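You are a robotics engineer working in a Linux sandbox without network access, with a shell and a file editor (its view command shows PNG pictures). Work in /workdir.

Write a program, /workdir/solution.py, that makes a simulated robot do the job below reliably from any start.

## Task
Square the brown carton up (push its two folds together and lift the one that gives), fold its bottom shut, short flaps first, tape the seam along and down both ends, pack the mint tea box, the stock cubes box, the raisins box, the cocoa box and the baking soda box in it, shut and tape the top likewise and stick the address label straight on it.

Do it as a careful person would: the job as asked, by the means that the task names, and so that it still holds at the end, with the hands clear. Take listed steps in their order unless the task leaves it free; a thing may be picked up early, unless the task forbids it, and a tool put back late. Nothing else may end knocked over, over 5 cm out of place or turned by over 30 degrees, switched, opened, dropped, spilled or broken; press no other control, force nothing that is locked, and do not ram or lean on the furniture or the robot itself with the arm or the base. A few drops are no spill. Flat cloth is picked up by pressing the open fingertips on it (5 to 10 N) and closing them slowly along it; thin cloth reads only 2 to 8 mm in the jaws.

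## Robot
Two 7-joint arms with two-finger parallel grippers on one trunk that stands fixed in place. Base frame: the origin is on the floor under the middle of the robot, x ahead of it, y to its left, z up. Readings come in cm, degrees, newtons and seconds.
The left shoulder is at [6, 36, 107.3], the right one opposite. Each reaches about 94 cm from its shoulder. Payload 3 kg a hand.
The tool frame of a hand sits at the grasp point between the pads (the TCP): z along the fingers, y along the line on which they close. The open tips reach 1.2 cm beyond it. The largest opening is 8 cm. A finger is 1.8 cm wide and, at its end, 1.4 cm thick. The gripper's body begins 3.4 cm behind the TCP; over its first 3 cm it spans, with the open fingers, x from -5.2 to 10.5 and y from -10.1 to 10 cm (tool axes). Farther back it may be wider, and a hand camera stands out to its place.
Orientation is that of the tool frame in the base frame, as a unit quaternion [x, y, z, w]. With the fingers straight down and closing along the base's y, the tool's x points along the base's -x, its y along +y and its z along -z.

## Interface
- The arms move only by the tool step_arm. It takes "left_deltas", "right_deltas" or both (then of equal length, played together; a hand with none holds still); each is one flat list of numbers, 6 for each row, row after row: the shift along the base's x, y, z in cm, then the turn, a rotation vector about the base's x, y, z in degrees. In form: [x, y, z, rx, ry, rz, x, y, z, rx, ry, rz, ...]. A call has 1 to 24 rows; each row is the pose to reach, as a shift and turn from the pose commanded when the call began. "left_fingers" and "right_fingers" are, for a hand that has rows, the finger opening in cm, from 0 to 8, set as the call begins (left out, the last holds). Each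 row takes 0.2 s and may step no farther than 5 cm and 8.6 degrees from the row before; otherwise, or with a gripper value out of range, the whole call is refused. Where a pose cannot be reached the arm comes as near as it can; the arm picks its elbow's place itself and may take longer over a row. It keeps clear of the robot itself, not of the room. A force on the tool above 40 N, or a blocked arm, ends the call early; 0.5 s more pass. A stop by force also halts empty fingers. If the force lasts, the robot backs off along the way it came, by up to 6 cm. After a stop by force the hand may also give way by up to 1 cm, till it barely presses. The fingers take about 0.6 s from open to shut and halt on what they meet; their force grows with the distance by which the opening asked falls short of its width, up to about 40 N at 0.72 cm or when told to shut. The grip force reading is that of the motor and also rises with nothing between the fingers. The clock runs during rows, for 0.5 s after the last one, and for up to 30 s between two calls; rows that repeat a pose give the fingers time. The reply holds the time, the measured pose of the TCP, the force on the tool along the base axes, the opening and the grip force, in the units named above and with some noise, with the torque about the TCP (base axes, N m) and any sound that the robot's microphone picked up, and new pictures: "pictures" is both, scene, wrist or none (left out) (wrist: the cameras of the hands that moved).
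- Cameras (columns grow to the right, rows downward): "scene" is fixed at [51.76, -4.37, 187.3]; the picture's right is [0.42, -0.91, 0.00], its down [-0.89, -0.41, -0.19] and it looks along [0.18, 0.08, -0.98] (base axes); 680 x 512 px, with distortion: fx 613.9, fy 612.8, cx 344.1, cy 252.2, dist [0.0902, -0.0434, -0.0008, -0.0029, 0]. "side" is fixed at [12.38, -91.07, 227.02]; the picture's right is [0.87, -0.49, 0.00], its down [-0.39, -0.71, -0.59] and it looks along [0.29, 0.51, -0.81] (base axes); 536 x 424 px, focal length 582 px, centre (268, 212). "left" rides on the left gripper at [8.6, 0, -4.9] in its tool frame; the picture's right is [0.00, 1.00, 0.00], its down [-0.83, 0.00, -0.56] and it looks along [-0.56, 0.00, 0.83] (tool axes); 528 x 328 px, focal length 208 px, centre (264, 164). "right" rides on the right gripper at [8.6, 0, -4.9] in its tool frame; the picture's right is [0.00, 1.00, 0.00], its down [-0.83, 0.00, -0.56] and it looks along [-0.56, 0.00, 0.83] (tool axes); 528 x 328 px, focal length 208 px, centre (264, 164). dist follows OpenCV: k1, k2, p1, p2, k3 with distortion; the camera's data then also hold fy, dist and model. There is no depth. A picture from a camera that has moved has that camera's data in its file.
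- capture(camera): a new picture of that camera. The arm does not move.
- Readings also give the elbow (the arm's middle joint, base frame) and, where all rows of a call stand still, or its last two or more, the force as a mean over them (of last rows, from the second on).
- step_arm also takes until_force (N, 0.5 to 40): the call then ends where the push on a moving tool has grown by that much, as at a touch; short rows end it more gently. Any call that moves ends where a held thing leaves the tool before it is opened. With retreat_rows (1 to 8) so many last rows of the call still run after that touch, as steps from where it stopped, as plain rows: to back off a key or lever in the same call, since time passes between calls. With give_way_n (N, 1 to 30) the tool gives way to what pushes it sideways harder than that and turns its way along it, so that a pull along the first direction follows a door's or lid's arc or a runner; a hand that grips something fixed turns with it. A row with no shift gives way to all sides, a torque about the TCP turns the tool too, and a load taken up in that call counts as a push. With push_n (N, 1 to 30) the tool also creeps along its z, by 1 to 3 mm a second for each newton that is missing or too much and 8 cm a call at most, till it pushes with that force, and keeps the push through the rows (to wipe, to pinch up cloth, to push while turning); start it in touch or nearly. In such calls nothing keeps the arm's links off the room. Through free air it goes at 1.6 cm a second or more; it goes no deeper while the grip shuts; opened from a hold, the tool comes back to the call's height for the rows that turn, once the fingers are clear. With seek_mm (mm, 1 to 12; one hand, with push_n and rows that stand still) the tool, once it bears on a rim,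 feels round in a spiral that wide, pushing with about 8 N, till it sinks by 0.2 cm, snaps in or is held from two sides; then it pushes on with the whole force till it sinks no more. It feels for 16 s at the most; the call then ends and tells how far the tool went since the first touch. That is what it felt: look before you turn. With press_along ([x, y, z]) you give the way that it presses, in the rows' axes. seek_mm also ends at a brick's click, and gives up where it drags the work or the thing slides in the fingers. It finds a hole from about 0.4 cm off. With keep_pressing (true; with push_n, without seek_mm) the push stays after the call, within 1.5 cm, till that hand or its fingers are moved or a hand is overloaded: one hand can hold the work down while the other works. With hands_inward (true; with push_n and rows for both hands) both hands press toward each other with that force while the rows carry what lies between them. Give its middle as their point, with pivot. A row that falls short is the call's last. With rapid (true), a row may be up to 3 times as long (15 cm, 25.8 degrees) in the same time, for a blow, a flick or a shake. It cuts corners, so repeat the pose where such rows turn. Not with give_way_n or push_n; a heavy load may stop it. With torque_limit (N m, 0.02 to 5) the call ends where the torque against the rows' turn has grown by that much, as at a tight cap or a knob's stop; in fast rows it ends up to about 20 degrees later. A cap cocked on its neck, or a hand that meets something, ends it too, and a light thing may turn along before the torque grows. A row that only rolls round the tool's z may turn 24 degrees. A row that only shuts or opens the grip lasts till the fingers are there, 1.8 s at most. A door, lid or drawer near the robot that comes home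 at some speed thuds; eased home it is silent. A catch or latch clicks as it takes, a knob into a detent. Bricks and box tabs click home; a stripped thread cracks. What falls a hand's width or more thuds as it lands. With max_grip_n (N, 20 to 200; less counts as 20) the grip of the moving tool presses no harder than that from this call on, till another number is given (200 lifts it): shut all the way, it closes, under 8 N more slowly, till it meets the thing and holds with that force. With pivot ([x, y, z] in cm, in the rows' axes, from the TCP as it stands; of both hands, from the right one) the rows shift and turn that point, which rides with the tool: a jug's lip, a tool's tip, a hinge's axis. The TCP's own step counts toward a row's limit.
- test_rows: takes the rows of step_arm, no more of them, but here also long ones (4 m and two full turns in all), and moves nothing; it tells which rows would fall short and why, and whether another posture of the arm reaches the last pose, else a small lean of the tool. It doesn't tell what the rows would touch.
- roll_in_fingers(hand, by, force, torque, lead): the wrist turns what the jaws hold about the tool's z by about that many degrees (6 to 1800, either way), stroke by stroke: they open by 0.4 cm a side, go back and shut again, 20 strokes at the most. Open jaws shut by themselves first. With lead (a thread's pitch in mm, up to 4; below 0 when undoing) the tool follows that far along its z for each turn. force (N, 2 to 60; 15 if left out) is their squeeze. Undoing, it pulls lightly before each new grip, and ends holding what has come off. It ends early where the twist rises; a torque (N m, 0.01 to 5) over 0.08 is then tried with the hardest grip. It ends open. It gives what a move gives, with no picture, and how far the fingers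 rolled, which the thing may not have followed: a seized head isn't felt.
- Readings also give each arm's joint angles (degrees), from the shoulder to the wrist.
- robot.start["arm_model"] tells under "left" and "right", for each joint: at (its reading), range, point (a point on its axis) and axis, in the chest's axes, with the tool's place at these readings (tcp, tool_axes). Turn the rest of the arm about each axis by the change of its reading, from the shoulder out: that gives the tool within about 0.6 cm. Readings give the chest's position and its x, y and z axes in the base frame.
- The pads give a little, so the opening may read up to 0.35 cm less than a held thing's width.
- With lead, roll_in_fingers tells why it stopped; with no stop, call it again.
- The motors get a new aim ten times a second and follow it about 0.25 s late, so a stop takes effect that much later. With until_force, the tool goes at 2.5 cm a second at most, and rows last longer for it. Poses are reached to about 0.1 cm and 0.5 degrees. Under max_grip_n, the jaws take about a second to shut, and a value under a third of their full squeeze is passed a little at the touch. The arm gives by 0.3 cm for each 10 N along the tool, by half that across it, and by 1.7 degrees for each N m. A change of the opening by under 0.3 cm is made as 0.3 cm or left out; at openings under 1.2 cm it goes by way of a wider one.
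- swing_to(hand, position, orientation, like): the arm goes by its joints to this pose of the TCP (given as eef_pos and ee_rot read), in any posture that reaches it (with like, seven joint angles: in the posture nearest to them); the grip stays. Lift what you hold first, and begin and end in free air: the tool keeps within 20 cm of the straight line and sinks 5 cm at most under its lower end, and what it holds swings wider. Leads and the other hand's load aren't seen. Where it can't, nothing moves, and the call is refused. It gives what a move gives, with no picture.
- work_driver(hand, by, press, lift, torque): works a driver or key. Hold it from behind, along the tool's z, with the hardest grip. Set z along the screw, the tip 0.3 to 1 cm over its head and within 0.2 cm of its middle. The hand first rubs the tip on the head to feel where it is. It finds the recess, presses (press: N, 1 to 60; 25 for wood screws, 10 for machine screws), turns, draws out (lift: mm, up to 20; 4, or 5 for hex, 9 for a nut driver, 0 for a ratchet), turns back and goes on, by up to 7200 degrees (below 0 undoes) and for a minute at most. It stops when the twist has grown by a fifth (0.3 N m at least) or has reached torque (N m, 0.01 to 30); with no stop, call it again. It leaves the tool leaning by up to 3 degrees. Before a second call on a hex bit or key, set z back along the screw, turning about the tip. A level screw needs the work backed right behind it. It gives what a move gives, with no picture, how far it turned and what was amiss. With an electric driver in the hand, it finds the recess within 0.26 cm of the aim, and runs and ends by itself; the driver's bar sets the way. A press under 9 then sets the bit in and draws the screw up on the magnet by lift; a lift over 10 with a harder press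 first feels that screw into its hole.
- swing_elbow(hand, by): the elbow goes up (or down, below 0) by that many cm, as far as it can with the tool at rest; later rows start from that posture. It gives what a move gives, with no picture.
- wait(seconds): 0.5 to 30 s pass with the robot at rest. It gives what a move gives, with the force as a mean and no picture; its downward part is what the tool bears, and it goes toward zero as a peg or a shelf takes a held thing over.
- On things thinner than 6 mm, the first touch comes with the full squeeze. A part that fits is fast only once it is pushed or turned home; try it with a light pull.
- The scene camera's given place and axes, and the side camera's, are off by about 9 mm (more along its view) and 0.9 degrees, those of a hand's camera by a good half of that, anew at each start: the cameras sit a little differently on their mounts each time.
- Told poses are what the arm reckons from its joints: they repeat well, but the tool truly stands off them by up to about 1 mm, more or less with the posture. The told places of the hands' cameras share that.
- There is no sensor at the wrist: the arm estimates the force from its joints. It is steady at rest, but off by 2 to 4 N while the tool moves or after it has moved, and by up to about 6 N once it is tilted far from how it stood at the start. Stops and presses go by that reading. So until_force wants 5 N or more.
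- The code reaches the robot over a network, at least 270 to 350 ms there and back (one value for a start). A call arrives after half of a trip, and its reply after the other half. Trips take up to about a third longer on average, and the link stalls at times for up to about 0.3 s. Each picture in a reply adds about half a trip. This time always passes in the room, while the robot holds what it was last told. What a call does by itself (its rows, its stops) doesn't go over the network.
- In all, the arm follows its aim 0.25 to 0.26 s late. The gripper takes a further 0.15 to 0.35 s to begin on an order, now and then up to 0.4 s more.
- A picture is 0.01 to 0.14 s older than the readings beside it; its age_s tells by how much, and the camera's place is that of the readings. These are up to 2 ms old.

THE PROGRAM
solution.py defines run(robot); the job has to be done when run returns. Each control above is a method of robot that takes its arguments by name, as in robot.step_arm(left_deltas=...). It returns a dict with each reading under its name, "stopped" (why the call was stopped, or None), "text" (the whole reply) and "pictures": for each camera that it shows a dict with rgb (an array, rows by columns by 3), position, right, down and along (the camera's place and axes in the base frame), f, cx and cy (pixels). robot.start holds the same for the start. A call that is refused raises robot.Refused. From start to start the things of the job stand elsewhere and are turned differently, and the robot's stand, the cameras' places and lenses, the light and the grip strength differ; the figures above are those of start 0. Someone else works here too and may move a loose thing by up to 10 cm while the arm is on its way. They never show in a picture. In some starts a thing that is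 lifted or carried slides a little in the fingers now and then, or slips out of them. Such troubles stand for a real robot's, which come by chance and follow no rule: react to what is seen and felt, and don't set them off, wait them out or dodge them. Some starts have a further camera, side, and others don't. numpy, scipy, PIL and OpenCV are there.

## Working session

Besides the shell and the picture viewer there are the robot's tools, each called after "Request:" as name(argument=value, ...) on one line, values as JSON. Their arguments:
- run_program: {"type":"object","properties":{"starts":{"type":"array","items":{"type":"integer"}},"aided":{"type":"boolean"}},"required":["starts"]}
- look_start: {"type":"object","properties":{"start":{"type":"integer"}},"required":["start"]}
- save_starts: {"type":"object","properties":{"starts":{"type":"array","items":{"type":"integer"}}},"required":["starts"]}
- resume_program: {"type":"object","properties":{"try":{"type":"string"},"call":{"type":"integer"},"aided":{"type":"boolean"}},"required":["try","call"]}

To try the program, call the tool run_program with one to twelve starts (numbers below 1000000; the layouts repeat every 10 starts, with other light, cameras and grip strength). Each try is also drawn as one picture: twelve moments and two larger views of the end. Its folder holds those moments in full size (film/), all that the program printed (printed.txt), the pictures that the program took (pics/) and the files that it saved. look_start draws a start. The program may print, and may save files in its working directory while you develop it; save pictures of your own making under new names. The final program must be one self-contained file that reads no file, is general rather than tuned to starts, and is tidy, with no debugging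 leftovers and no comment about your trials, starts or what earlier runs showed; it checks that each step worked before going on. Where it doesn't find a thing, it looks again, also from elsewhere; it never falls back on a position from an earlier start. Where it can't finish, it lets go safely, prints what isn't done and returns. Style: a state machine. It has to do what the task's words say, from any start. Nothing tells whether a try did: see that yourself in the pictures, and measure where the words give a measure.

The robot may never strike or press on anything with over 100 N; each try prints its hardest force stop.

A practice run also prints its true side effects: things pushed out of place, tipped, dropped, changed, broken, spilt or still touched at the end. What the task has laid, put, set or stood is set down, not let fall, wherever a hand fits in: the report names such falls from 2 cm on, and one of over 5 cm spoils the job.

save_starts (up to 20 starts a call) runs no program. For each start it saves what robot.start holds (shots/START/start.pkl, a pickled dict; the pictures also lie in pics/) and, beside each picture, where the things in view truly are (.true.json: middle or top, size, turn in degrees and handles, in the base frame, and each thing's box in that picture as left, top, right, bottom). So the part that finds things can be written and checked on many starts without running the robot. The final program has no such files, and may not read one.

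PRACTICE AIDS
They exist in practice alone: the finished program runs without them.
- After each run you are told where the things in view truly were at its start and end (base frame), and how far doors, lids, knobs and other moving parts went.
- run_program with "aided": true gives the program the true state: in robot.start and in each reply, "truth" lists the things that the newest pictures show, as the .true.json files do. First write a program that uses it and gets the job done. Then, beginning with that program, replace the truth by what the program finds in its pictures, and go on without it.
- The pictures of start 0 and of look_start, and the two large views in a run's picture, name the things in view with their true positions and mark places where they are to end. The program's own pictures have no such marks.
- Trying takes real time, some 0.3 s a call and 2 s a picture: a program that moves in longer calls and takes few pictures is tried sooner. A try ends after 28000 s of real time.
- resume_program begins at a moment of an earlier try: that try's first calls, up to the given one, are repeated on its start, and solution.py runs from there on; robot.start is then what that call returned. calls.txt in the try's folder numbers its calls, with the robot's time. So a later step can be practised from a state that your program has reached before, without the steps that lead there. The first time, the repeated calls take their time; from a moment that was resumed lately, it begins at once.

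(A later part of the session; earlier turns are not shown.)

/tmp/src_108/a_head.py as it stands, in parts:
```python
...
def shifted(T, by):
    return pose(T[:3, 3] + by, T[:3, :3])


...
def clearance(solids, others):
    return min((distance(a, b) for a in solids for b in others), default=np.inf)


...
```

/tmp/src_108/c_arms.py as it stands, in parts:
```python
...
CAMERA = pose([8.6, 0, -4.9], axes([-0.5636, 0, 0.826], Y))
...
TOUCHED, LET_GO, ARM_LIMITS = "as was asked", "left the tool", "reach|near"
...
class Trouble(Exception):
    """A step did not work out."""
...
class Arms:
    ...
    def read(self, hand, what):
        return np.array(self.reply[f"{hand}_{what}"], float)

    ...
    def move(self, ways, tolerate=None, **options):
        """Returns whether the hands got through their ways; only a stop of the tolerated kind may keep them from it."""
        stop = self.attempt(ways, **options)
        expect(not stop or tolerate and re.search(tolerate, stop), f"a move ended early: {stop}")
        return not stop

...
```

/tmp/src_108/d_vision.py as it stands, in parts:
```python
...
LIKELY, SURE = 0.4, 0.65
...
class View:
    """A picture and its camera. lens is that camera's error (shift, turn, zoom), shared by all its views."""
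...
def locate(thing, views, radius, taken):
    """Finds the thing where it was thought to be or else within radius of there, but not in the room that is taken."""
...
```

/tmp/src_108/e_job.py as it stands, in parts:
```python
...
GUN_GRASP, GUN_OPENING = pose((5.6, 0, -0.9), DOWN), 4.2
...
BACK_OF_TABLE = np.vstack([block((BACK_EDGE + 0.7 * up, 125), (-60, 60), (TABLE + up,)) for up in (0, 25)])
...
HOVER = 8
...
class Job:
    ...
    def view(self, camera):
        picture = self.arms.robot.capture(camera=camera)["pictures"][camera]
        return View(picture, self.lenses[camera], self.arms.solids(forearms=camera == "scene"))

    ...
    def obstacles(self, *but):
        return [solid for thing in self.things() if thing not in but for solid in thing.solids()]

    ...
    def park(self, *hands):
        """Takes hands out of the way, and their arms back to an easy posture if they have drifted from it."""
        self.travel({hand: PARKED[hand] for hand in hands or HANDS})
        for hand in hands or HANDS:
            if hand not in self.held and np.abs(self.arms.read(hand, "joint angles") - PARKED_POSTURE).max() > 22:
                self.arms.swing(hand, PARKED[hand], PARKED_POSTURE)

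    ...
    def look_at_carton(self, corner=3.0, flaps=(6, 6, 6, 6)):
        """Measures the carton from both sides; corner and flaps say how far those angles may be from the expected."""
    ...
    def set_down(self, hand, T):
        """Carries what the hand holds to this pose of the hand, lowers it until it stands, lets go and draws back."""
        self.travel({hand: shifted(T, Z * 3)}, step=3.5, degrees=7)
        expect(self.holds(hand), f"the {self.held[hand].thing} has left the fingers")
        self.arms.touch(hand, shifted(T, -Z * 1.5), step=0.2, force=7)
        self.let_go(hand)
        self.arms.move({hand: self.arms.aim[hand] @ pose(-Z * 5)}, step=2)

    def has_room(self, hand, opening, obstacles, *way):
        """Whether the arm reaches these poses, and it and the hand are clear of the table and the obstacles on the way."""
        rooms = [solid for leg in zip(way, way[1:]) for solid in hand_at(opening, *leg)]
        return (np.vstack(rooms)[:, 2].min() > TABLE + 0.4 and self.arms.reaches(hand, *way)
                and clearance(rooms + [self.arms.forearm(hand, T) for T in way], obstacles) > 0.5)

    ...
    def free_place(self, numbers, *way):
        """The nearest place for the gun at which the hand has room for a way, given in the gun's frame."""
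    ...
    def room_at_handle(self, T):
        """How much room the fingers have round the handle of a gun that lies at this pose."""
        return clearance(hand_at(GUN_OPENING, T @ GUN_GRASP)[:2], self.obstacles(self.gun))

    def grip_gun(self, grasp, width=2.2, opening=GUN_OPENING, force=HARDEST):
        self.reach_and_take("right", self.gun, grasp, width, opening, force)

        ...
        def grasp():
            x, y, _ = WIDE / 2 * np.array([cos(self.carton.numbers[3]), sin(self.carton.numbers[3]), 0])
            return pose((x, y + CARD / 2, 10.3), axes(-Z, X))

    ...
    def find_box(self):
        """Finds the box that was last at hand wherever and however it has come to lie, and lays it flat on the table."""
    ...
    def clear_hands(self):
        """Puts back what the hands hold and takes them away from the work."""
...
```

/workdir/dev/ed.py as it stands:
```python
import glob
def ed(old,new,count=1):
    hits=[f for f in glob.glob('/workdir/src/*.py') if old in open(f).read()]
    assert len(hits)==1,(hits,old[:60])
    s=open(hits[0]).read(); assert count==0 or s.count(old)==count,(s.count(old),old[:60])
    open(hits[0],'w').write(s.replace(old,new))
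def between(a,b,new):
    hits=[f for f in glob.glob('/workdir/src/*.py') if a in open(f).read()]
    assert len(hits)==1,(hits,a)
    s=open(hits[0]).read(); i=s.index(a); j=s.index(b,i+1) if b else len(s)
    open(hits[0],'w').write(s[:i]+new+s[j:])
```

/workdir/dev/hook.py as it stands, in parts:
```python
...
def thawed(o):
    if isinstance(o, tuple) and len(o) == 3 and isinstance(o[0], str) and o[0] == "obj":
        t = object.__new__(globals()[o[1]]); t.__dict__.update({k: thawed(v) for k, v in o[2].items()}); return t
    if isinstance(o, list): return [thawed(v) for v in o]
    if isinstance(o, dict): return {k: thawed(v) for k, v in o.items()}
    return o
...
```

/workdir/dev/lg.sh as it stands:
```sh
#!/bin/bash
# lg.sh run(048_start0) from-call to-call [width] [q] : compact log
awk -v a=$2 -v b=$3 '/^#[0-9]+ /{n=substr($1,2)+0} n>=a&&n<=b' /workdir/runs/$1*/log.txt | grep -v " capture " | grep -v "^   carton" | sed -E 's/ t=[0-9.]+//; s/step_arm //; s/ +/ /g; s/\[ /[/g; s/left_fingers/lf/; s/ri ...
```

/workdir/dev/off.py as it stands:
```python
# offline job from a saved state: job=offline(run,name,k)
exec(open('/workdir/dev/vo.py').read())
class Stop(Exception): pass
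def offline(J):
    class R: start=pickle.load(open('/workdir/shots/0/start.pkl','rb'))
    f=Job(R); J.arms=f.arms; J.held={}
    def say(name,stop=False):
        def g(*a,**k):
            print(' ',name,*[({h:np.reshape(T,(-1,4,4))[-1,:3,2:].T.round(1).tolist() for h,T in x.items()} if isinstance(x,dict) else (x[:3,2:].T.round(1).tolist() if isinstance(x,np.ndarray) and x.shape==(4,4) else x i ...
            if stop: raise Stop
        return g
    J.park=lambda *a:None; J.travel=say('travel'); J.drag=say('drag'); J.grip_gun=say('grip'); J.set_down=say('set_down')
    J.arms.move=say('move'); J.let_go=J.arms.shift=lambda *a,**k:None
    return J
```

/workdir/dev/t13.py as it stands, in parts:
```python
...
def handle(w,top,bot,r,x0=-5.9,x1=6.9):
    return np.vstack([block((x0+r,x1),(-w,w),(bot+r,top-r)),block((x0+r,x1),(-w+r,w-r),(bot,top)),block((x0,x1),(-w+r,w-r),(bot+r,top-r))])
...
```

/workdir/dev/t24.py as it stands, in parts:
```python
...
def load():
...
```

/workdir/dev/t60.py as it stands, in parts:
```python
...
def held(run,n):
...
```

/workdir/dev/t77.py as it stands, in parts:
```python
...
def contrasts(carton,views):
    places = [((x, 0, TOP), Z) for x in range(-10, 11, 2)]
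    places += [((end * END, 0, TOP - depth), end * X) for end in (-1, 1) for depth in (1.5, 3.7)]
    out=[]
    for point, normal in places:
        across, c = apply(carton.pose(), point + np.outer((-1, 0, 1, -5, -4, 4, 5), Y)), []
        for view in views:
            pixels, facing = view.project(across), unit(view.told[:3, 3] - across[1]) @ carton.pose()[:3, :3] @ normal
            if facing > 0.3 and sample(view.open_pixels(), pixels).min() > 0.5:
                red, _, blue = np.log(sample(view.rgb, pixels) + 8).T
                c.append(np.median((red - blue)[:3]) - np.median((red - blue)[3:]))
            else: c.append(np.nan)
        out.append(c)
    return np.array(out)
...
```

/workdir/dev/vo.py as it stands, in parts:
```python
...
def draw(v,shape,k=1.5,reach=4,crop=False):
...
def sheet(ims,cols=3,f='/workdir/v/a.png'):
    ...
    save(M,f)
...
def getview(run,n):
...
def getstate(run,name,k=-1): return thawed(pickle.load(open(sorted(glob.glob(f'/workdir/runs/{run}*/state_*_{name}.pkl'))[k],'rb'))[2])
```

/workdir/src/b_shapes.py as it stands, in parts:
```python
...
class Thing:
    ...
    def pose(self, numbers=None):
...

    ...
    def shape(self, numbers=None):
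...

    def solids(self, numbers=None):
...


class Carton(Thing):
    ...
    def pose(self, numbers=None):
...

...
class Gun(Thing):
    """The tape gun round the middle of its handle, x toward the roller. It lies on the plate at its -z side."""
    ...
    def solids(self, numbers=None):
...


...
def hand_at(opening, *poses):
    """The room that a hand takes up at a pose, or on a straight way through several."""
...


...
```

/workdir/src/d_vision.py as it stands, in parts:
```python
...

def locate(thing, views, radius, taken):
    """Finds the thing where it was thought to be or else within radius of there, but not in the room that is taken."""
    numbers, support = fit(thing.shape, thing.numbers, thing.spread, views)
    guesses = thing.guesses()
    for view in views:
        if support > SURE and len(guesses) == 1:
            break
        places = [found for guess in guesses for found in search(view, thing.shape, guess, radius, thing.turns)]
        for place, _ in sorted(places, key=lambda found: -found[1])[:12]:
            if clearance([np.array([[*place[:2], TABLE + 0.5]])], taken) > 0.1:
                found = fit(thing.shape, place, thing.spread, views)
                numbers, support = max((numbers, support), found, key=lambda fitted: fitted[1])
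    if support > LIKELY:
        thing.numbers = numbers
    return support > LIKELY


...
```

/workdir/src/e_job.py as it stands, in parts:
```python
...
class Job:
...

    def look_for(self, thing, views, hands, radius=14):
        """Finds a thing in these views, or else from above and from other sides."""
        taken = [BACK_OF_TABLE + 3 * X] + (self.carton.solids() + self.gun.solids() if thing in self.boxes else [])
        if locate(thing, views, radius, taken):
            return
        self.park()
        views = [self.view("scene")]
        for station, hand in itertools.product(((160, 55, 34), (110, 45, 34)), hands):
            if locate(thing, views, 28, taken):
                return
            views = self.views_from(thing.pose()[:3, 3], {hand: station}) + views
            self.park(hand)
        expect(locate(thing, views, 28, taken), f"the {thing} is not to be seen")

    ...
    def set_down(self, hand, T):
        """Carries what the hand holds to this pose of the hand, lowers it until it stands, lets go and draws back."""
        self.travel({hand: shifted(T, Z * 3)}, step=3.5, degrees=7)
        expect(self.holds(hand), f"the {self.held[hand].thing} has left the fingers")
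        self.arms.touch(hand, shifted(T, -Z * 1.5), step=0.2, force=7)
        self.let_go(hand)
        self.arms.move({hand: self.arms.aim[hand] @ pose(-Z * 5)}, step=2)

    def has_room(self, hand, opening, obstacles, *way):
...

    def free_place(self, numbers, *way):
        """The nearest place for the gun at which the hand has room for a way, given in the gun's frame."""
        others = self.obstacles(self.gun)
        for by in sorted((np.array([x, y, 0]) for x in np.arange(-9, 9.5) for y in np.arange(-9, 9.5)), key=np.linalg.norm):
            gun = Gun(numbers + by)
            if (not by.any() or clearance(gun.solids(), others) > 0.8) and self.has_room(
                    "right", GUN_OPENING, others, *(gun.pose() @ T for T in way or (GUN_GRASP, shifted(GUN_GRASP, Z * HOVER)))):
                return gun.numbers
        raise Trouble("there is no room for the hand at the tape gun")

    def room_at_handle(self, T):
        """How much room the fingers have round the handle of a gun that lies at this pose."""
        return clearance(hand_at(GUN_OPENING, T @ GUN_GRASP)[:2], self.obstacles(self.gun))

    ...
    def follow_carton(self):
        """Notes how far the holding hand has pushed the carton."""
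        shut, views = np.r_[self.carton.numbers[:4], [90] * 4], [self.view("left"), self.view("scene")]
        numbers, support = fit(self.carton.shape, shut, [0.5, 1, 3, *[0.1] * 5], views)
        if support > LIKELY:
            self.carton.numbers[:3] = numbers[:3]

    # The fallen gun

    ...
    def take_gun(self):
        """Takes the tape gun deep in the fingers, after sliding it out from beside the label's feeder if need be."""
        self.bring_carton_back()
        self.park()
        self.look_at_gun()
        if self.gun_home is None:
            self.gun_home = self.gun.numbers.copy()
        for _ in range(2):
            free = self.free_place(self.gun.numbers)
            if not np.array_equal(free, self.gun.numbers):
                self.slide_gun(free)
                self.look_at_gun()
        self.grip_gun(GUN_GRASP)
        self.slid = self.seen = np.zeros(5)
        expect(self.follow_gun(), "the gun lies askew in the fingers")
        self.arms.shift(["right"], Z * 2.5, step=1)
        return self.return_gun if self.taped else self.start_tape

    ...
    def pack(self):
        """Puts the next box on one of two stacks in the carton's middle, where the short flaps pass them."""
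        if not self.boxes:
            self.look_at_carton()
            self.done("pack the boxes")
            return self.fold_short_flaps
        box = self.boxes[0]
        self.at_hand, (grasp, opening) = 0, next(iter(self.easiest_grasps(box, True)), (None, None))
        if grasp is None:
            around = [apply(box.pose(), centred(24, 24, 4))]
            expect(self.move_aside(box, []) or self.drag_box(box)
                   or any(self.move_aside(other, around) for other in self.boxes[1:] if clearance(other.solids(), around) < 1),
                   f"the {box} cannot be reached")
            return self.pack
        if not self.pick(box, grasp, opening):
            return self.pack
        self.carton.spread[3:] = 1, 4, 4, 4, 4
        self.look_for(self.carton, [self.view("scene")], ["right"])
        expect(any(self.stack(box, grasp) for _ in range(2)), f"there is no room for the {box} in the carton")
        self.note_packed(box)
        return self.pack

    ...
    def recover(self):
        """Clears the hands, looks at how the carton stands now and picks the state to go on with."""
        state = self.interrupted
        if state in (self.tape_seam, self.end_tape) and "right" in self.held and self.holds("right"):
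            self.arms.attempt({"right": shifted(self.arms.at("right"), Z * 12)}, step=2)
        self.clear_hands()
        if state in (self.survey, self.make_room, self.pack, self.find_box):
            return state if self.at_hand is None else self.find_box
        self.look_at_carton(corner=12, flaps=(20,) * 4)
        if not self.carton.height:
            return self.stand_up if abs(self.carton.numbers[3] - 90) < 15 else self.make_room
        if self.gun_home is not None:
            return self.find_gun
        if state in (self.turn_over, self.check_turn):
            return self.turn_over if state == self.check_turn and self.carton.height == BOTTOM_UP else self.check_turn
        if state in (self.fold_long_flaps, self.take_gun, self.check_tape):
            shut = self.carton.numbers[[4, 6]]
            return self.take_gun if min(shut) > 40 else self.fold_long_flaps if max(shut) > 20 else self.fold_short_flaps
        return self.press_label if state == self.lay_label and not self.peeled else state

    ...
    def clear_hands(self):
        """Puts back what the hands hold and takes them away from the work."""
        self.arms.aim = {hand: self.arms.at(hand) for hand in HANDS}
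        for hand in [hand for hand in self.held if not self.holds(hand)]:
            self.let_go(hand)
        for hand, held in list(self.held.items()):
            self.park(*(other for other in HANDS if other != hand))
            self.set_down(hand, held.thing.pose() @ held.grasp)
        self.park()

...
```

```bash
cd /workdir; grep -E "^#(255|256|280|281) " runs/108_start100/log.txt | cut -c1-260; cd dev; cat > t78.py <<'EOF'
exec(open('/workdir/dev/off.py').read())
J=offline(getstate('108_start100','pack',3)); b=J.boxes[0]; print([(x.name,x.numbers) for x in J.boxes])
v=getview('108_start100',254)
T=v.told@np.linalg.inv(CAMERA); print(T.round(2))
J2=getstate('108_start100','recover',0); b=J2.boxes[0]; print(b.numbers)
T=pose([89.6,37.5,77.6],T[:3,:3])
for s in hand_at(8,T): print(round(s[:,2].min(),2),[round(clearance([s],x.solids()),2) for x in J2.boxes], round(clearance([s],[BACK_OF_TABLE]),2))
ims=[draw(v,b.shape(),k=2)]
for n in (260,278): 
    v=getview('108_start100',n); ims.append(draw(v,b.shape(),k=2 if n>270 else 1.3))
sheet(ims,2)
EOF
python3 t78.py
```

```text
#255 step_arm  t=598.9 |l n=3 p=[89.5 37.5 79.6] F=[-1.3 -0.2  0. ] M=[-0.06, -0.29, -0.07] o=8.0 q=[9, 69, -13, 58, -14, 36, -122] 
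#256 step_arm until_force=10 t=601.2 |l n=5 p=[89.6 37.5 77.6] F=[-0.2  1.2  1.1] M=[-0.11, -0.21, -0.08] o=8.0 q=[8, 72, -13, 55, -14, 35, -122] stopped in row 5 (left hand): the force on the tool changed by as much as was asked; the commanded pose now lies o
#280 step_arm until_force=10 t=657.8 |l n=5 p=[89.5 37.6 77.2] F=[2.6 1.6 7.9] M=[0.2, 0.24, -0.2] o=7.97 q=[6, 72, -8, 55, -22, 36, -118] 
#281 step_arm left_fingers=0.0 t=659.9 |l n=4 p=[89.4 37.5 77. ] F=[0.4 1.2 7. ] M=[-0.06, 0.01, -0.02] o=6.78 q=[6, 72, -8, 56, -22, 35, -118] 
[('raisins', array([ 89.58,  37.82, 133.68])), ('cocoa', array([76.68, 38.66, 22.94])), ('baking soda', array([88.61, 29.04, 14.91]))]
[[ 0.64  0.69  0.34 89.15]
 [ 0.61 -0.72  0.32 37.35]
 [ 0.47  0.   -0.88 84.46]
 [ 0.    0.    0.    1.  ]]
[ 89.89  37.96 132.12]
76.05 [0.43, 3.8, 8.42] 7.71
76.05 [0.7, 11.0, 1.54] 2.18
79.67 [2.88, 2.05, 2.68] 2.86
79.16 [4.08, 4.67, 2.34] 9.71
85.53 [8.53, 14.04, 11.76] 6.65
85.89 [11.46, 8.25, 8.88] 11.74
```

View /workdir/v/a.png

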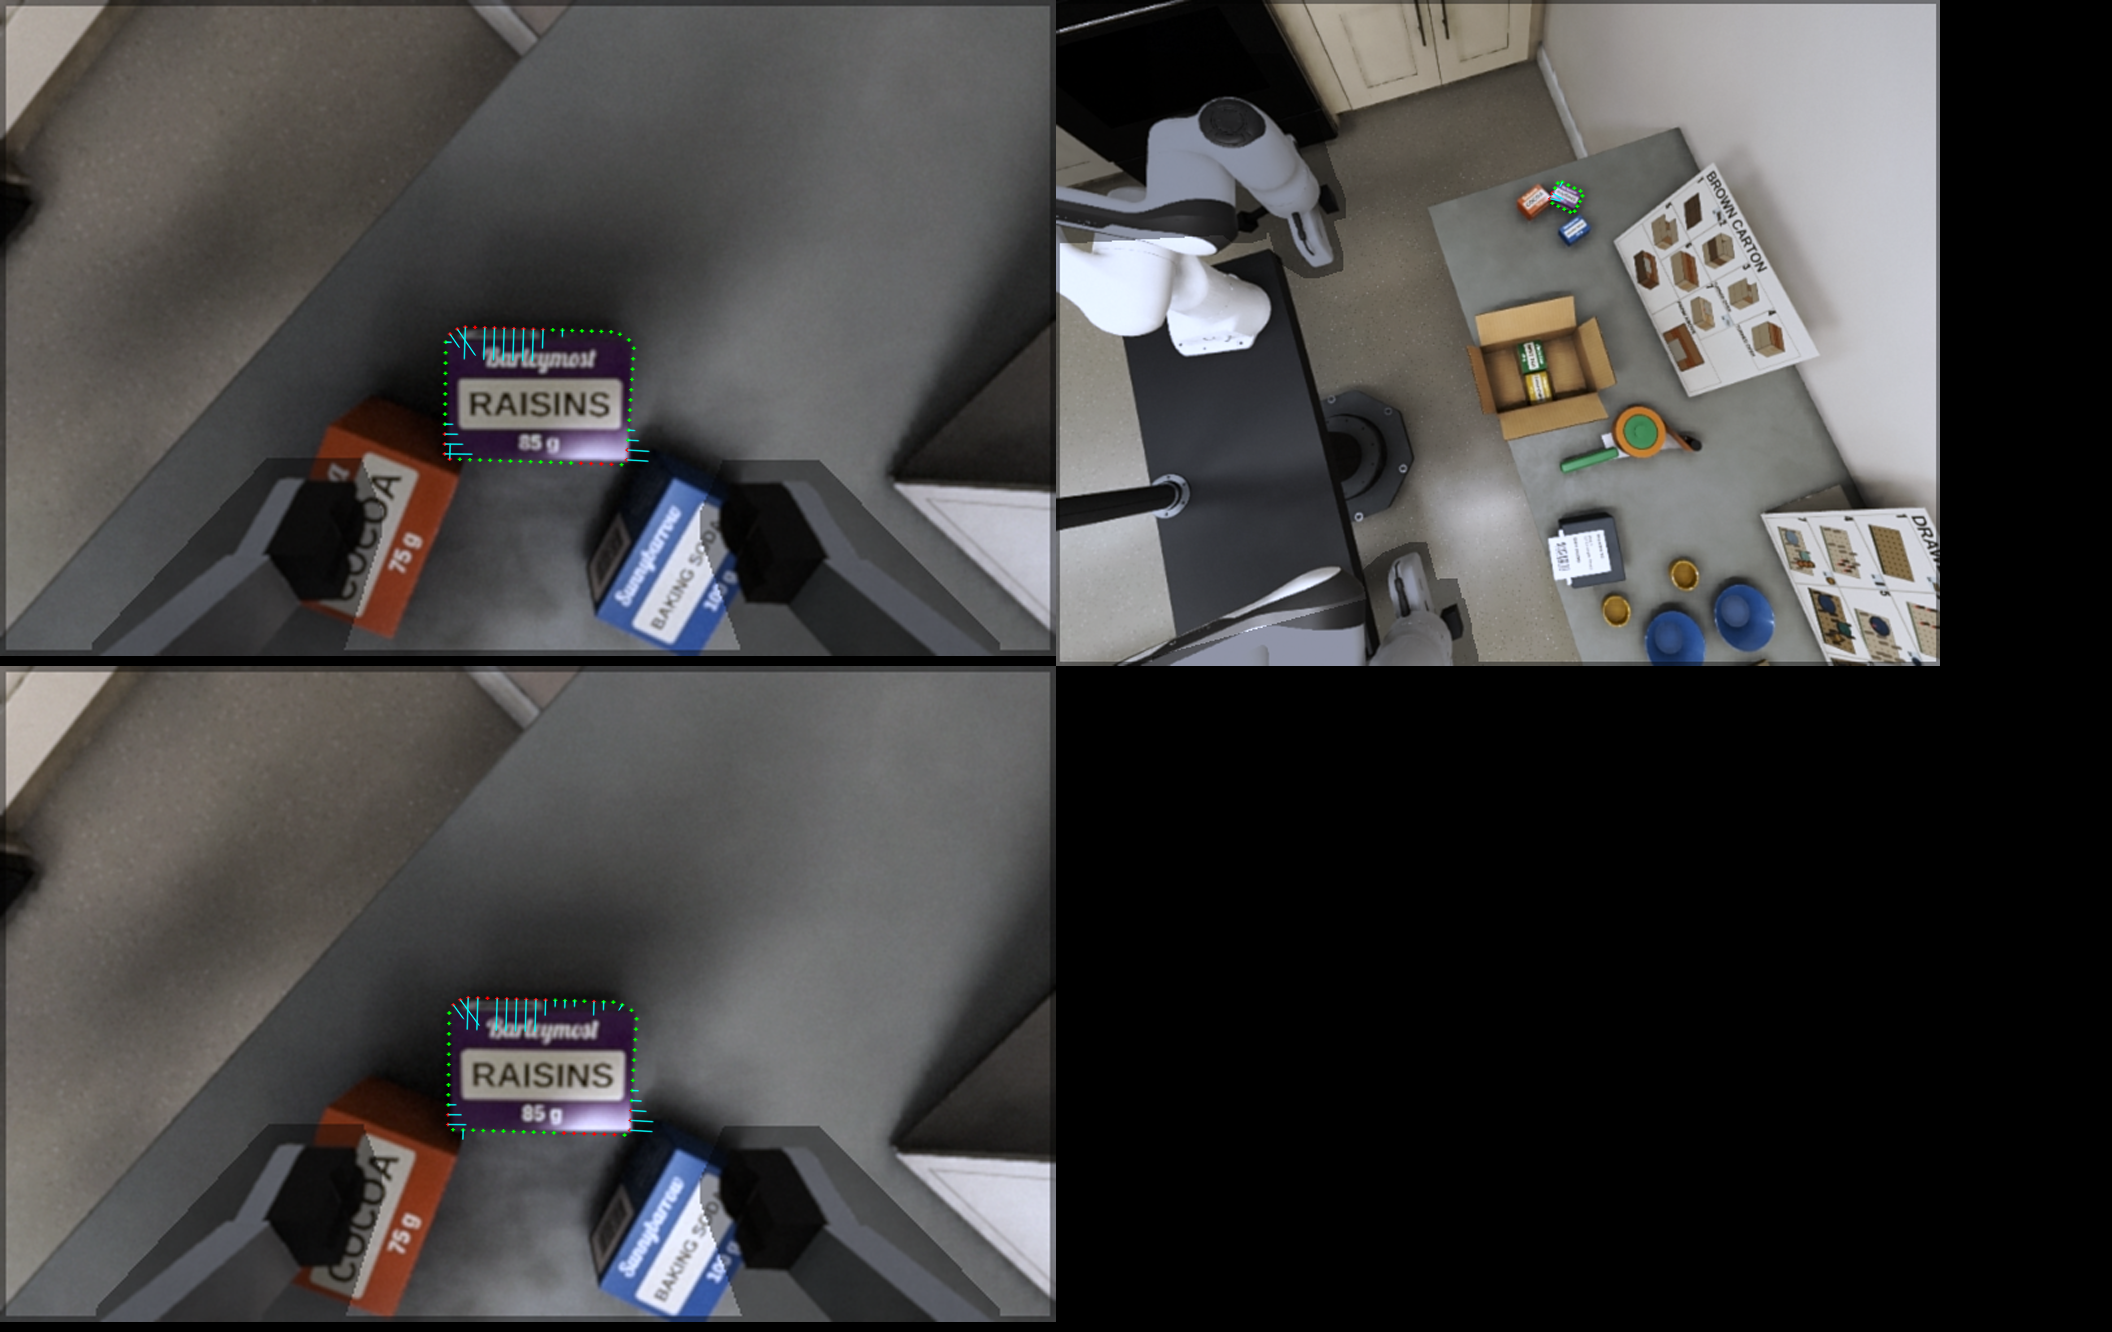

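```bash
cd /workdir; dev/lg.sh 108_start102 412 460 170 | grep -v "fit " | head -52; cd dev; python3 - <<'EOF'
exec(open('/workdir/dev/off.py').read())
J=getstate('108_start102','recover',2); print(J.gun.numbers,J.gun_home,J.label.numbers,J.slid,J.seen)
h=J.held['right']; print(h.grasp.round(2)); T=J.gun.pose()@h.grasp; print(T.round(2))
print([round(clearance([s],J.label.solids()),2) for s in hand_at(2.2,T)])
EOF
```

```text
== take_gun
#413 |l p=[36.0 34.0 105.9] F=[-1.4 0.6 0.1] |r p=[36.0 -34.0 106.] F=[1.6 1.8 0.5] 
#414 swing_to hand=left |l p=[36.0 33.9 106.0] F=[-0.1 -0.4 0.9] 
#415 rf=4.2 |r p=[74.6 -34.7 88.2] F=[0.2 0.8 0.5] 
#417 |r p=[74.8 -34.7 83.0] F=[0.9 1.3 0.9] 
#418 until_force=10 |r p=[74.7 -34.7 78.4] F=[1.6 1.1 1.4] 
#419 rf=0.0 |r p=[74.7 -34.7 78.5] F=[0.3 0.9 0.9] 
#420 |r p=[76.7 -34.7 78.5] F=[1.1 -0.1 1.3] 
#421 rf=4.2 |r p=[76.7 -34.7 78.5] F=[-0.1 0.5 1.1] 
#422 |r p=[76.6 -34.8 83.4] F=[1.1 1.1 -0.1] 
#423 rf=4.2 |r p=[76.7 -34.7 88.0] F=[0.7 1.0 -0.2] 
#425 |r p=[76.6 -34.6 80.6] F=[1.0 0.3 0.7] 
#426 until_force=10 |r p=[76.6 -34.7 76.0] F=[1.3 1.3 0.7] 
#427 rf=0.0 |r p=[76.6 -34.7 76.0] F=[1.9 0.7 1.0] 
#429 |r p=[76.6 -34.6 78.5] F=[0.4 1.2 -3.6] 
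== start_tape
#430 |r p=[82.7 -22.5 98.9] F=[-2.6 -0.5 -4.9] 
#431 |r p=[83.0 -22.0 97.5] F=[-2.1 -0.3 -4.8] 
#432 |r p=[83.0 -22.0 97.5] F=[-2.1 -0.3 -4.8] 
#433 swing_elbow hand=right by=25 |r p=[82.9 -21.9 97.5] F=[-0.8 0.6 -5.1] right hand OOR: row 1
#435 lf=4.0 |l p=[58.3 -1.7 93.0] F=[-2.1 0.4 -1.2] 
#436 |l p=[58.3 -1.8 85.9] F=[0.3 1.8 7.7] 
#440 |r p=[85.4 -4.5 97.5] F=[-1.7 -1.3 0.8] 
!! the gun has slid in the fingers
== recover
#442 |l p=[36.0 34.0 105.5] F=[-1.8 -1.2 -0.9] 
#443 |r p=[71.9 -34.6 78.3] F=[3.2 2.0 -1.8] stops so far: 1, the hardest at 40 N ; stopped in row 21 (right hand): the force on the tool passed its limit at 40 N (the re
!! a move ended early: stopped in row 21 (right hand): the force on the tool passed its limit at 40 N (the readings are from after the stop); 
== recover
#444 |l p=[35.9 34.0 106.0] F=[-0.2 0.4 0.5] stops so far: 1, the hardest at 40 N
#445 |r p=[72.1 -34.6 78.6] F=[0.4 1.3 -1.4] stops so far: 1, the hardest at 40 N
#446 until_force=7 |r p=[72.1 -34.7 78.5] F=[2.5 2.0 -0.2] stops so far: 1, the hardest at 40 N ; stopped in row 3 TOUCH
#447 rf=4.2 |r p=[72.0 -34.6 78.5] F=[2.3 1.3 -0.2] stops so far: 1, the hardest at 40 N
#448 |r p=[73.1 -34.7 83.3] F=[1.6 1.5 -0.8] stops so far: 1, the hardest at 40 N
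#449 |l p=[36.0 34.0 106.] F=[-0.6 1.2 -1.4] |r p=[36.0 -34.0 105.9] F=[1.4 1.2 0.0] stops so far: 1, the hardest at 40 N
#450 |l p=[60.3 13.0 100.5] F=[-1.1 -0.1 -1.5] |r p=[56.3 -16.6 100.5] F=[-0.1 0.2 0.2] stops so far: 1, the hardest at 40 N
== find_gun
#454 |l p=[36.0 34.0 106.] F=[-0.4 -1.1 -1.4] |r p=[36.1 -34.0 105.9] F=[1.5 -0.3 0.3] stops so far: 1, the hardest at 40 N
#456 |r p=[71.2 -16.5 99.9] F=[1.3 1.0 -0.5] stops so far: 1, the hardest at 40 N
#458 |r p=[77.5 -29.7 97.0] F=[0.1 1.5 0.8] stops so far: 1, the hardest at 40 N
== take_gun
#460 |l p=[36.0 34.0 106.] F=[0.6 -1.9 0.7] |r p=[36.1 -34.1 106.0] F=[1.5 0.9 0.7] stops so far: 1, the hardest at 40 N
[ 71.05 -34.61  -0.31] [ 69.12 -34.63  -0.77] [ 65.26 -48.75   0.33] [ 4.66 -0.51 12.21  0.07  6.65] [ 4.71 -0.51 12.33  0.07  6.71]Traceback (most recent call last):
  File "<stdin>", line 3, in <module>
AttributeError: 'tuple' object has no attribute 'grasp'
```

```bash
cd /workdir; cat > /tmp/e2.py <<'EOF'
import sys; sys.path.insert(0,'/workdir/dev')
from ed import *
ed('for depth in (1.5, 3.7)]','for depth in (2.5, 3.7)]')
ed('''        self.arms.move({hand: self.arms.aim[hand] @ pose(-Z * 5)}, step=2)
''','''        self.arms.move({hand: self.arms.aim[hand] @ pose(-Z * 5)}, ARM_LIMITS, step=2)
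''')
ed('''        if not self.boxes:
            self.look_at_carton()
''','''        if not self.boxes:
            self.park()
            self.look_at_carton()
''')
between('''    def free_place(''','''    def room_at_handle(''','''    def free_place(self, numbers, *way):
        """The nearest place for the gun at which the hand has room for a way, given in the gun's frame, or at the handle."""
        others = self.obstacles(self.gun)
        way = way or (GUN_GRASP, shifted(GUN_GRASP, -X * self.slid[0]), shifted(GUN_GRASP, Z * HOVER))
        for by in sorted((np.array([x, y, 0]) for x in np.arange(-9, 9.5) for y in np.arange(-9, 9.5)), key=np.linalg.norm):
            gun = Gun(numbers + by)
            if ((not by.any() or clearance(gun.solids(), others) > 0.8)
                    and self.has_room("right", GUN_OPENING, others, *(gun.pose() @ T for T in way))):
                return gun.numbers
        raise Trouble("there is no room for the hand at the tape gun")

''')
ed('''        self.grip_gun(GUN_GRASP)
        self.slid = self.seen = np.zeros(5)
''','''        self.grip_gun(GUN_GRASP)
''')
ed('''            self.gun_home = self.gun.numbers.copy()
        for _ in range(2):
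''','''            self.gun_home = self.gun.numbers.copy()
        self.slid = self.seen = np.zeros(5)
        for _ in range(2):
''')
ed('''            self.set_down(hand, held.thing.pose() @ held.grasp)
''','''            if type(held.thing) is Gun:
                self.gun.numbers = self.free_place(self.gun.numbers)
            self.set_down(hand, held.thing.pose() @ held.grasp)
''')
ed('''def locate(thing, views, radius, taken):''','''def locate(thing, views, radius, taken, least=LIKELY):''')
ed('''    if support > LIKELY:
        thing.numbers = numbers
    return support > LIKELY
''','''    if support > least:
        thing.numbers = numbers
    return support > least
''')
ed('''    def look_for(self, thing, views, hands, radius=14):
        """Finds a thing in these views, or else from above and from other sides."""
        taken = [BACK_OF_TABLE + 3 * X] + (self.carton.solids() + self.gun.solids() if thing in self.boxes else [])
''','''    def taken_for(self, thing):
        """The room in which a thing cannot be."""
        return [BACK_OF_TABLE + 3 * X] + (self.carton.solids() + self.gun.solids() if thing in self.boxes else [])

    def look_for(self, thing, views, hands, radius=14):
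        """Finds a thing in these views, or else from above and from other sides."""
        taken = self.taken_for(thing)
''')
ed('''        self.clear_hands()
        if state in (self.survey,''','''        self.clear_hands()
        views = [self.view("scene")]
        for box in self.boxes:
            locate(box, views, 12, self.taken_for(box), least=SURE)
        if state in (self.survey,''')
ed('''"""Clears the hands, looks at how the carton stands now and picks the state to go on with."""''','''"""Clears the hands, looks at how the boxes and the carton stand now and picks the state to go on with."""''')
EOF
python3 /tmp/e2.py; cd dev; cat > t79.py <<'EOF'
exec(open('/workdir/dev/off.py').read())
import os
J=offline(getstate('108_start102','recover',2)); print(J.gun.numbers, J.free_place(J.gun.numbers))
# review of the boxes in the first scene view of each find_box
for d in sorted(glob.glob('/workdir/runs/10[6-8]_start*')):
    for f in sorted(glob.glob(d+'/state_*find_box.pkl'))[:3]:
        n=int(os.path.basename(f)[6:9]); vs=sorted(int(g[-7:-4]) for g in glob.glob(d+'/view_*'))
        k=min(v for v in vs if v>n); q=pickle.load(open(f'{d}/view_{k:03d}.pkl','rb')); v=View(q['picture'],q['lens'],q['solids']); J=thawed(q['job']); o=[]; t=time.time()
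        for i,b in enumerate(J.boxes):
            if i==J.at_hand: continue
            b0=b.numbers.copy(); ok=locate(b,[v],12,J.taken_for(b),least=SURE); m=np.hypot(*(b.numbers-b0)[:2])
            o.append(f'{b.name[:4]}:{m:.1f}' if ok else f'{b.name[:4]}:-')
        print(os.path.basename(d),n,q['camera'],*o,round(time.time()-t,1))
EOF
python3 t79.py
```

```text
[ 71.05 -34.61  -0.31] [ 71.05 -31.61  -0.31]
106_start80 23 scene stoc:0.0 rais:0.0 coco:0.0 baki:0.0 0.4
106_start80 38 scene stoc:0.0 rais:0.0 coco:0.0 baki:0.0 0.4
106_start80 235 scene stoc:0.0 rais:0.0 coco:0.0 baki:0.0 0.4
106_start81 21 scene stoc:0.0 rais:0.0 coco:0.1 baki:0.0 0.4
106_start85 230 scene rais:0.0 coco:0.0 baki:0.0 0.3
106_start86 23 scene stoc:0.0 rais:0.1 coco:0.1 baki:0.0 0.4
106_start86 38 scene stoc:0.0 rais:0.1 coco:0.1 baki:0.0 0.4
106_start88 221 scene stoc:0.1 rais:0.0 coco:0.0 baki:0.5 0.4
107_start90 223 scene rais:0.0 coco:0.0 baki:0.0 0.3
107_start90 238 scene rais:0.0 coco:0.0 baki:0.0 0.3
107_start90 249 scene rais:0.0 coco:0.0 baki:0.1 0.3
107_start92 269 scene coco:0.0 baki:0.6 0.2
107_start93 266 scene coco:0.0 baki:0.0 0.2
107_start93 283 scene coco:0.0 baki:0.0 0.2
107_start93 316 scene baki:0.0 0.1
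107_start95 258 scene coco:0.0 baki:0.0 0.2
107_start95 292 scene coco:0.0 baki:0.0 0.2
107_start98 274 scene rais:0.0 coco:0.0 baki:0.2 0.3
107_start99 307 scene 0.0
107_start99 323 scene 0.0
108_start100 258 scene coco:4.9 baki:0.0 0.2
108_start100 270 scene coco:4.7 baki:0.0 0.2
108_start100 291 scene coco:4.4 baki:0.0 0.2
108_start101 222 scene rais:0.0 coco:0.0 baki:0.0 0.3
108_start101 250 scene rais:0.0 coco:0.0 baki:0.0 0.3
108_start102 285 scene 0.0
108_start104 200 scene stoc:0.0 rais:0.1 coco:0.0 baki:0.0 0.4
108_start105 270 scene baki:0.0 0.1
108_start108 33 scene mint:0.2 stoc:0.0 rais:0.0 coco:0.0 0.4
108_start108 256 scene stoc:0.0 rais:0.0 coco:0.0 baki:0.1 0.4
108_start93 24 scene stoc:0.0 rais:0.0 coco:0.0 baki:0.0 0.4
108_start93 237 scene stoc:0.0 rais:0.0 coco:0.0 baki:0.0 0.4
108_start93 335 scene 0.0
```

```bash
cd /workdir/dev; sed -n 1,60p build.py | cut -c1-200
```

```text
#!/usr/bin/env python3
"""build.py [final] | [resume=run:call] [stop=a,b] [start=name] [patch=code] [quiet]"""
import sys,glob,re,base64,zlib,py_compile
src=''.join(open(f).read() for f in sorted(glob.glob('/workdir/src/[a-z]_*.py')))
o=dict(a.split('=',1) if '=' in a else (a,1) for a in sys.argv[1:])
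if o.get('patch','').startswith('@'): o['patch']=open(o['patch'][1:]).read()
if 'final' not in o:
    states=re.findall(r'    def (\w+)\(self\):',src[src.index('    # States'):src.index('    # The machine')])
    res=''
    if 'resume' in o:
        run,call=o['resume'].split(':')
        f=sorted(glob.glob(f'/workdir/runs/{run}*/state_{int(call):03d}_*.pkl') if call.isdigit() else glob.glob(f'/workdir/runs/{run}*/state_*_{call}.pkl'))[-1]
        print(f); res=base64.b64encode(zlib.compress(open(f,'rb').read())).decode()
    import pickle; src+=f"\nMODEL={pickle.load(open('/workdir/shots/1/start.pkl','rb'))['arm_model']!r}"
    src+=f"\nSTATES_={states!r}\nRESUME={res!r}\nSTOP={o.get('stop','').split(',')!r}\nSTART={o.get('start')!r}\nPATCH={o.get('patch','')!r}\nVERBOSE={'quiet' not in o}\n"+open('/workdir/dev/hook.py')
open('/workdir/solution.py','w').write(src); py_compile.compile('/workdir/solution.py',doraise=True)
```

```bash
cd /workdir/dev; ./build.py resume=107_start93:354 start=pack stop=fold_long_flaps quiet
```

```text
/workdir/runs/107_start93/state_354_recover.pkl
```

Request:
resume_program(try="runs/107_start93", call=354)

```text
start 93: the program ran to its end; ended at 928 s after 65 calls; force stops 0; side effects: none; picture: runs/109_start93/film.png
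truly, at the start (base frame, cm): brown carton middle [71.0, 20.5, 74.2], turned -90.0 degrees; mint tea box middle [57.7, 35.3, 76.0], turned -165.0 degrees; brown carton inside top [66.5, 20.5, 81.8], turned -90.0 degrees; stock cubes box middle [62.7, 50.3, 75.3], turned -129.0 degrees; raisins box middle [88.7, 26.0, 75.6], turned -89.0 degrees; cocoa box middle [69.6, 39.8, 76.0], turned -124.0 degrees; baking soda box middle [84.0, 48.5, 75.5], turned -159.0 degrees; address label middle [61.5, -28.0, 81.5], turned -90.0 degrees; brown carton back bottom flap middle [62.1, 5.5, 75.1], turned to 0.0 degrees (shut 90.0, open 0.0); brown carton back wall middle [71.0, 5.5, 75.1], turned to 178.0 degrees (shut 90.0, open 0.0); green tape gun middle [72.9, -14.5, 76.9], turned 0.0 degrees; label feeder middle [64.1, -28.0, 77.7], turned -90.0 degrees; brown carton front bottom flap middle [62.1, 20.5, 74.2], turned to 0.0 degrees (shut 90.0, open 0.0); brown carton back top flap middle [79.9, 5.5, 75.1], turned to 0.0 degrees (shut 90.0, open 0.0); brown carton left bottom flap middle [62.5, 24.0, 74.8], turned to 0.0 degrees (shut 90.0, open 0.0); brown carton left wall middle [71.0, 24.0, 74.8], turned to 2.0 degrees (shut 90.0, open 0.0)
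truly, at the end (base frame, cm): brown carton middle [59.8, 6.8, 79.2], turned -8.0 degrees; mint tea box middle [59.5, 3.2, 76.4], turned -98.0 degrees; stock cubes box middle [58.4, -4.7, 75.6], turned -98.0 degrees; raisins box middle [58.4, -4.8, 78.5], turned -99.0 degrees; cocoa box middle [59.6, 2.9, 80.4], turned 82.0 degrees; baking soda box middle [58.5, -4.8, 81.6], turned 81.0 degrees; address label middle [61.5, -28.0, 81.5], turned -90.0 degrees; brown carton front top flap middle [60.3, 9.9, 86.5], turned to -55.3 degrees (shut 90.0, open 0.0); brown carton back top flap middle [57.9, -11.2, 86.9], turned to -46.5 degrees (shut 90.0, open 0.0); brown carton left top flap middle [51.7, 0.4, 83.7], turned to 93.4 degrees (shut 90.0, open 0.0); brown carton back wall middle [58.3, -8.4, 79.2], turned to 92.6 degrees (shut 90.0, open 0.0); brown carton left wall middle [48.0, 0.8, 79.2], turned to 87.4 degrees (shut 90.0, open 0.0); brown carton right top flap middle [66.3, -2.0, 83.8], turned to 92.3 degrees (shut 90.0, open 0.0); brown carton front bottom flap middle [59.3, 3.1, 74.2], turned to 90.1 degrees (shut 90.0, open 0.0); brown carton back bottom flap middle [58.8, -4.7, 74.2], turned to 90.0 degrees (shut 90.0, open 0.0); brown carton left bottom flap middle [51.8, 0.4, 74.6], turned to 89.8 degrees (shut 90.0, open 0.0)
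truly, parts that move: brown carton back bottom flap turns from 90 (shut) to 0 (open) degrees: 0 at the start, -2.3 to 90.4 on the way, 90 at the end; brown carton back wall turns from 90 (shut) to 0 (open) degrees: 178 at the start, 45 to 178 on the way, 92.6 at the end; brown carton front bottom flap turns from 90 (shut) to 0 (open) degrees: 0 at the start, -1.4 to 90.3 on the way, 90.1 at the end; brown carton back top flap turns from 90 (shut) to 0 (open) degrees: 0 at the start, -83.5 to 2 on the way, -46.5 at the end; brown carton left bottom flap turns from 90 (shut) to 0 (open) degrees: 0 at the start, 0 to 150.6 on the way, 89.8 at the end; brown carton left wall turns from 90 (shut) to 0 (open) degrees: 2 at the start, 2 to 135 on the way, 87.4 at the end; brown carton left top flap turns from 90 (shut) to 0 (open) degrees: 0 at the start, -37.2 to 154.6 on the way, 93.4 at the end; brown carton front top flap turns from 90 (shut) to 0 (open) degrees: 0 at the start, -94.8 to 1.6 on the way, -55.3 at the end
halted
```

```bash
cd /workdir/dev; ./build.py final; wc /workdir/solution.py; python3 -m pyflakes /workdir/solution.py 2>&1 | head; python3 -c "import ast;ast.parse(open('/workdir/solution.py').read());print('ok')"; grep -n "open(\|pickle\|Halt\|truth" /workdir/solution.py | head
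```

```text
  2009  12630 106343 /workdir/solution.py
python3.13: No module named pyflakes
ok
```

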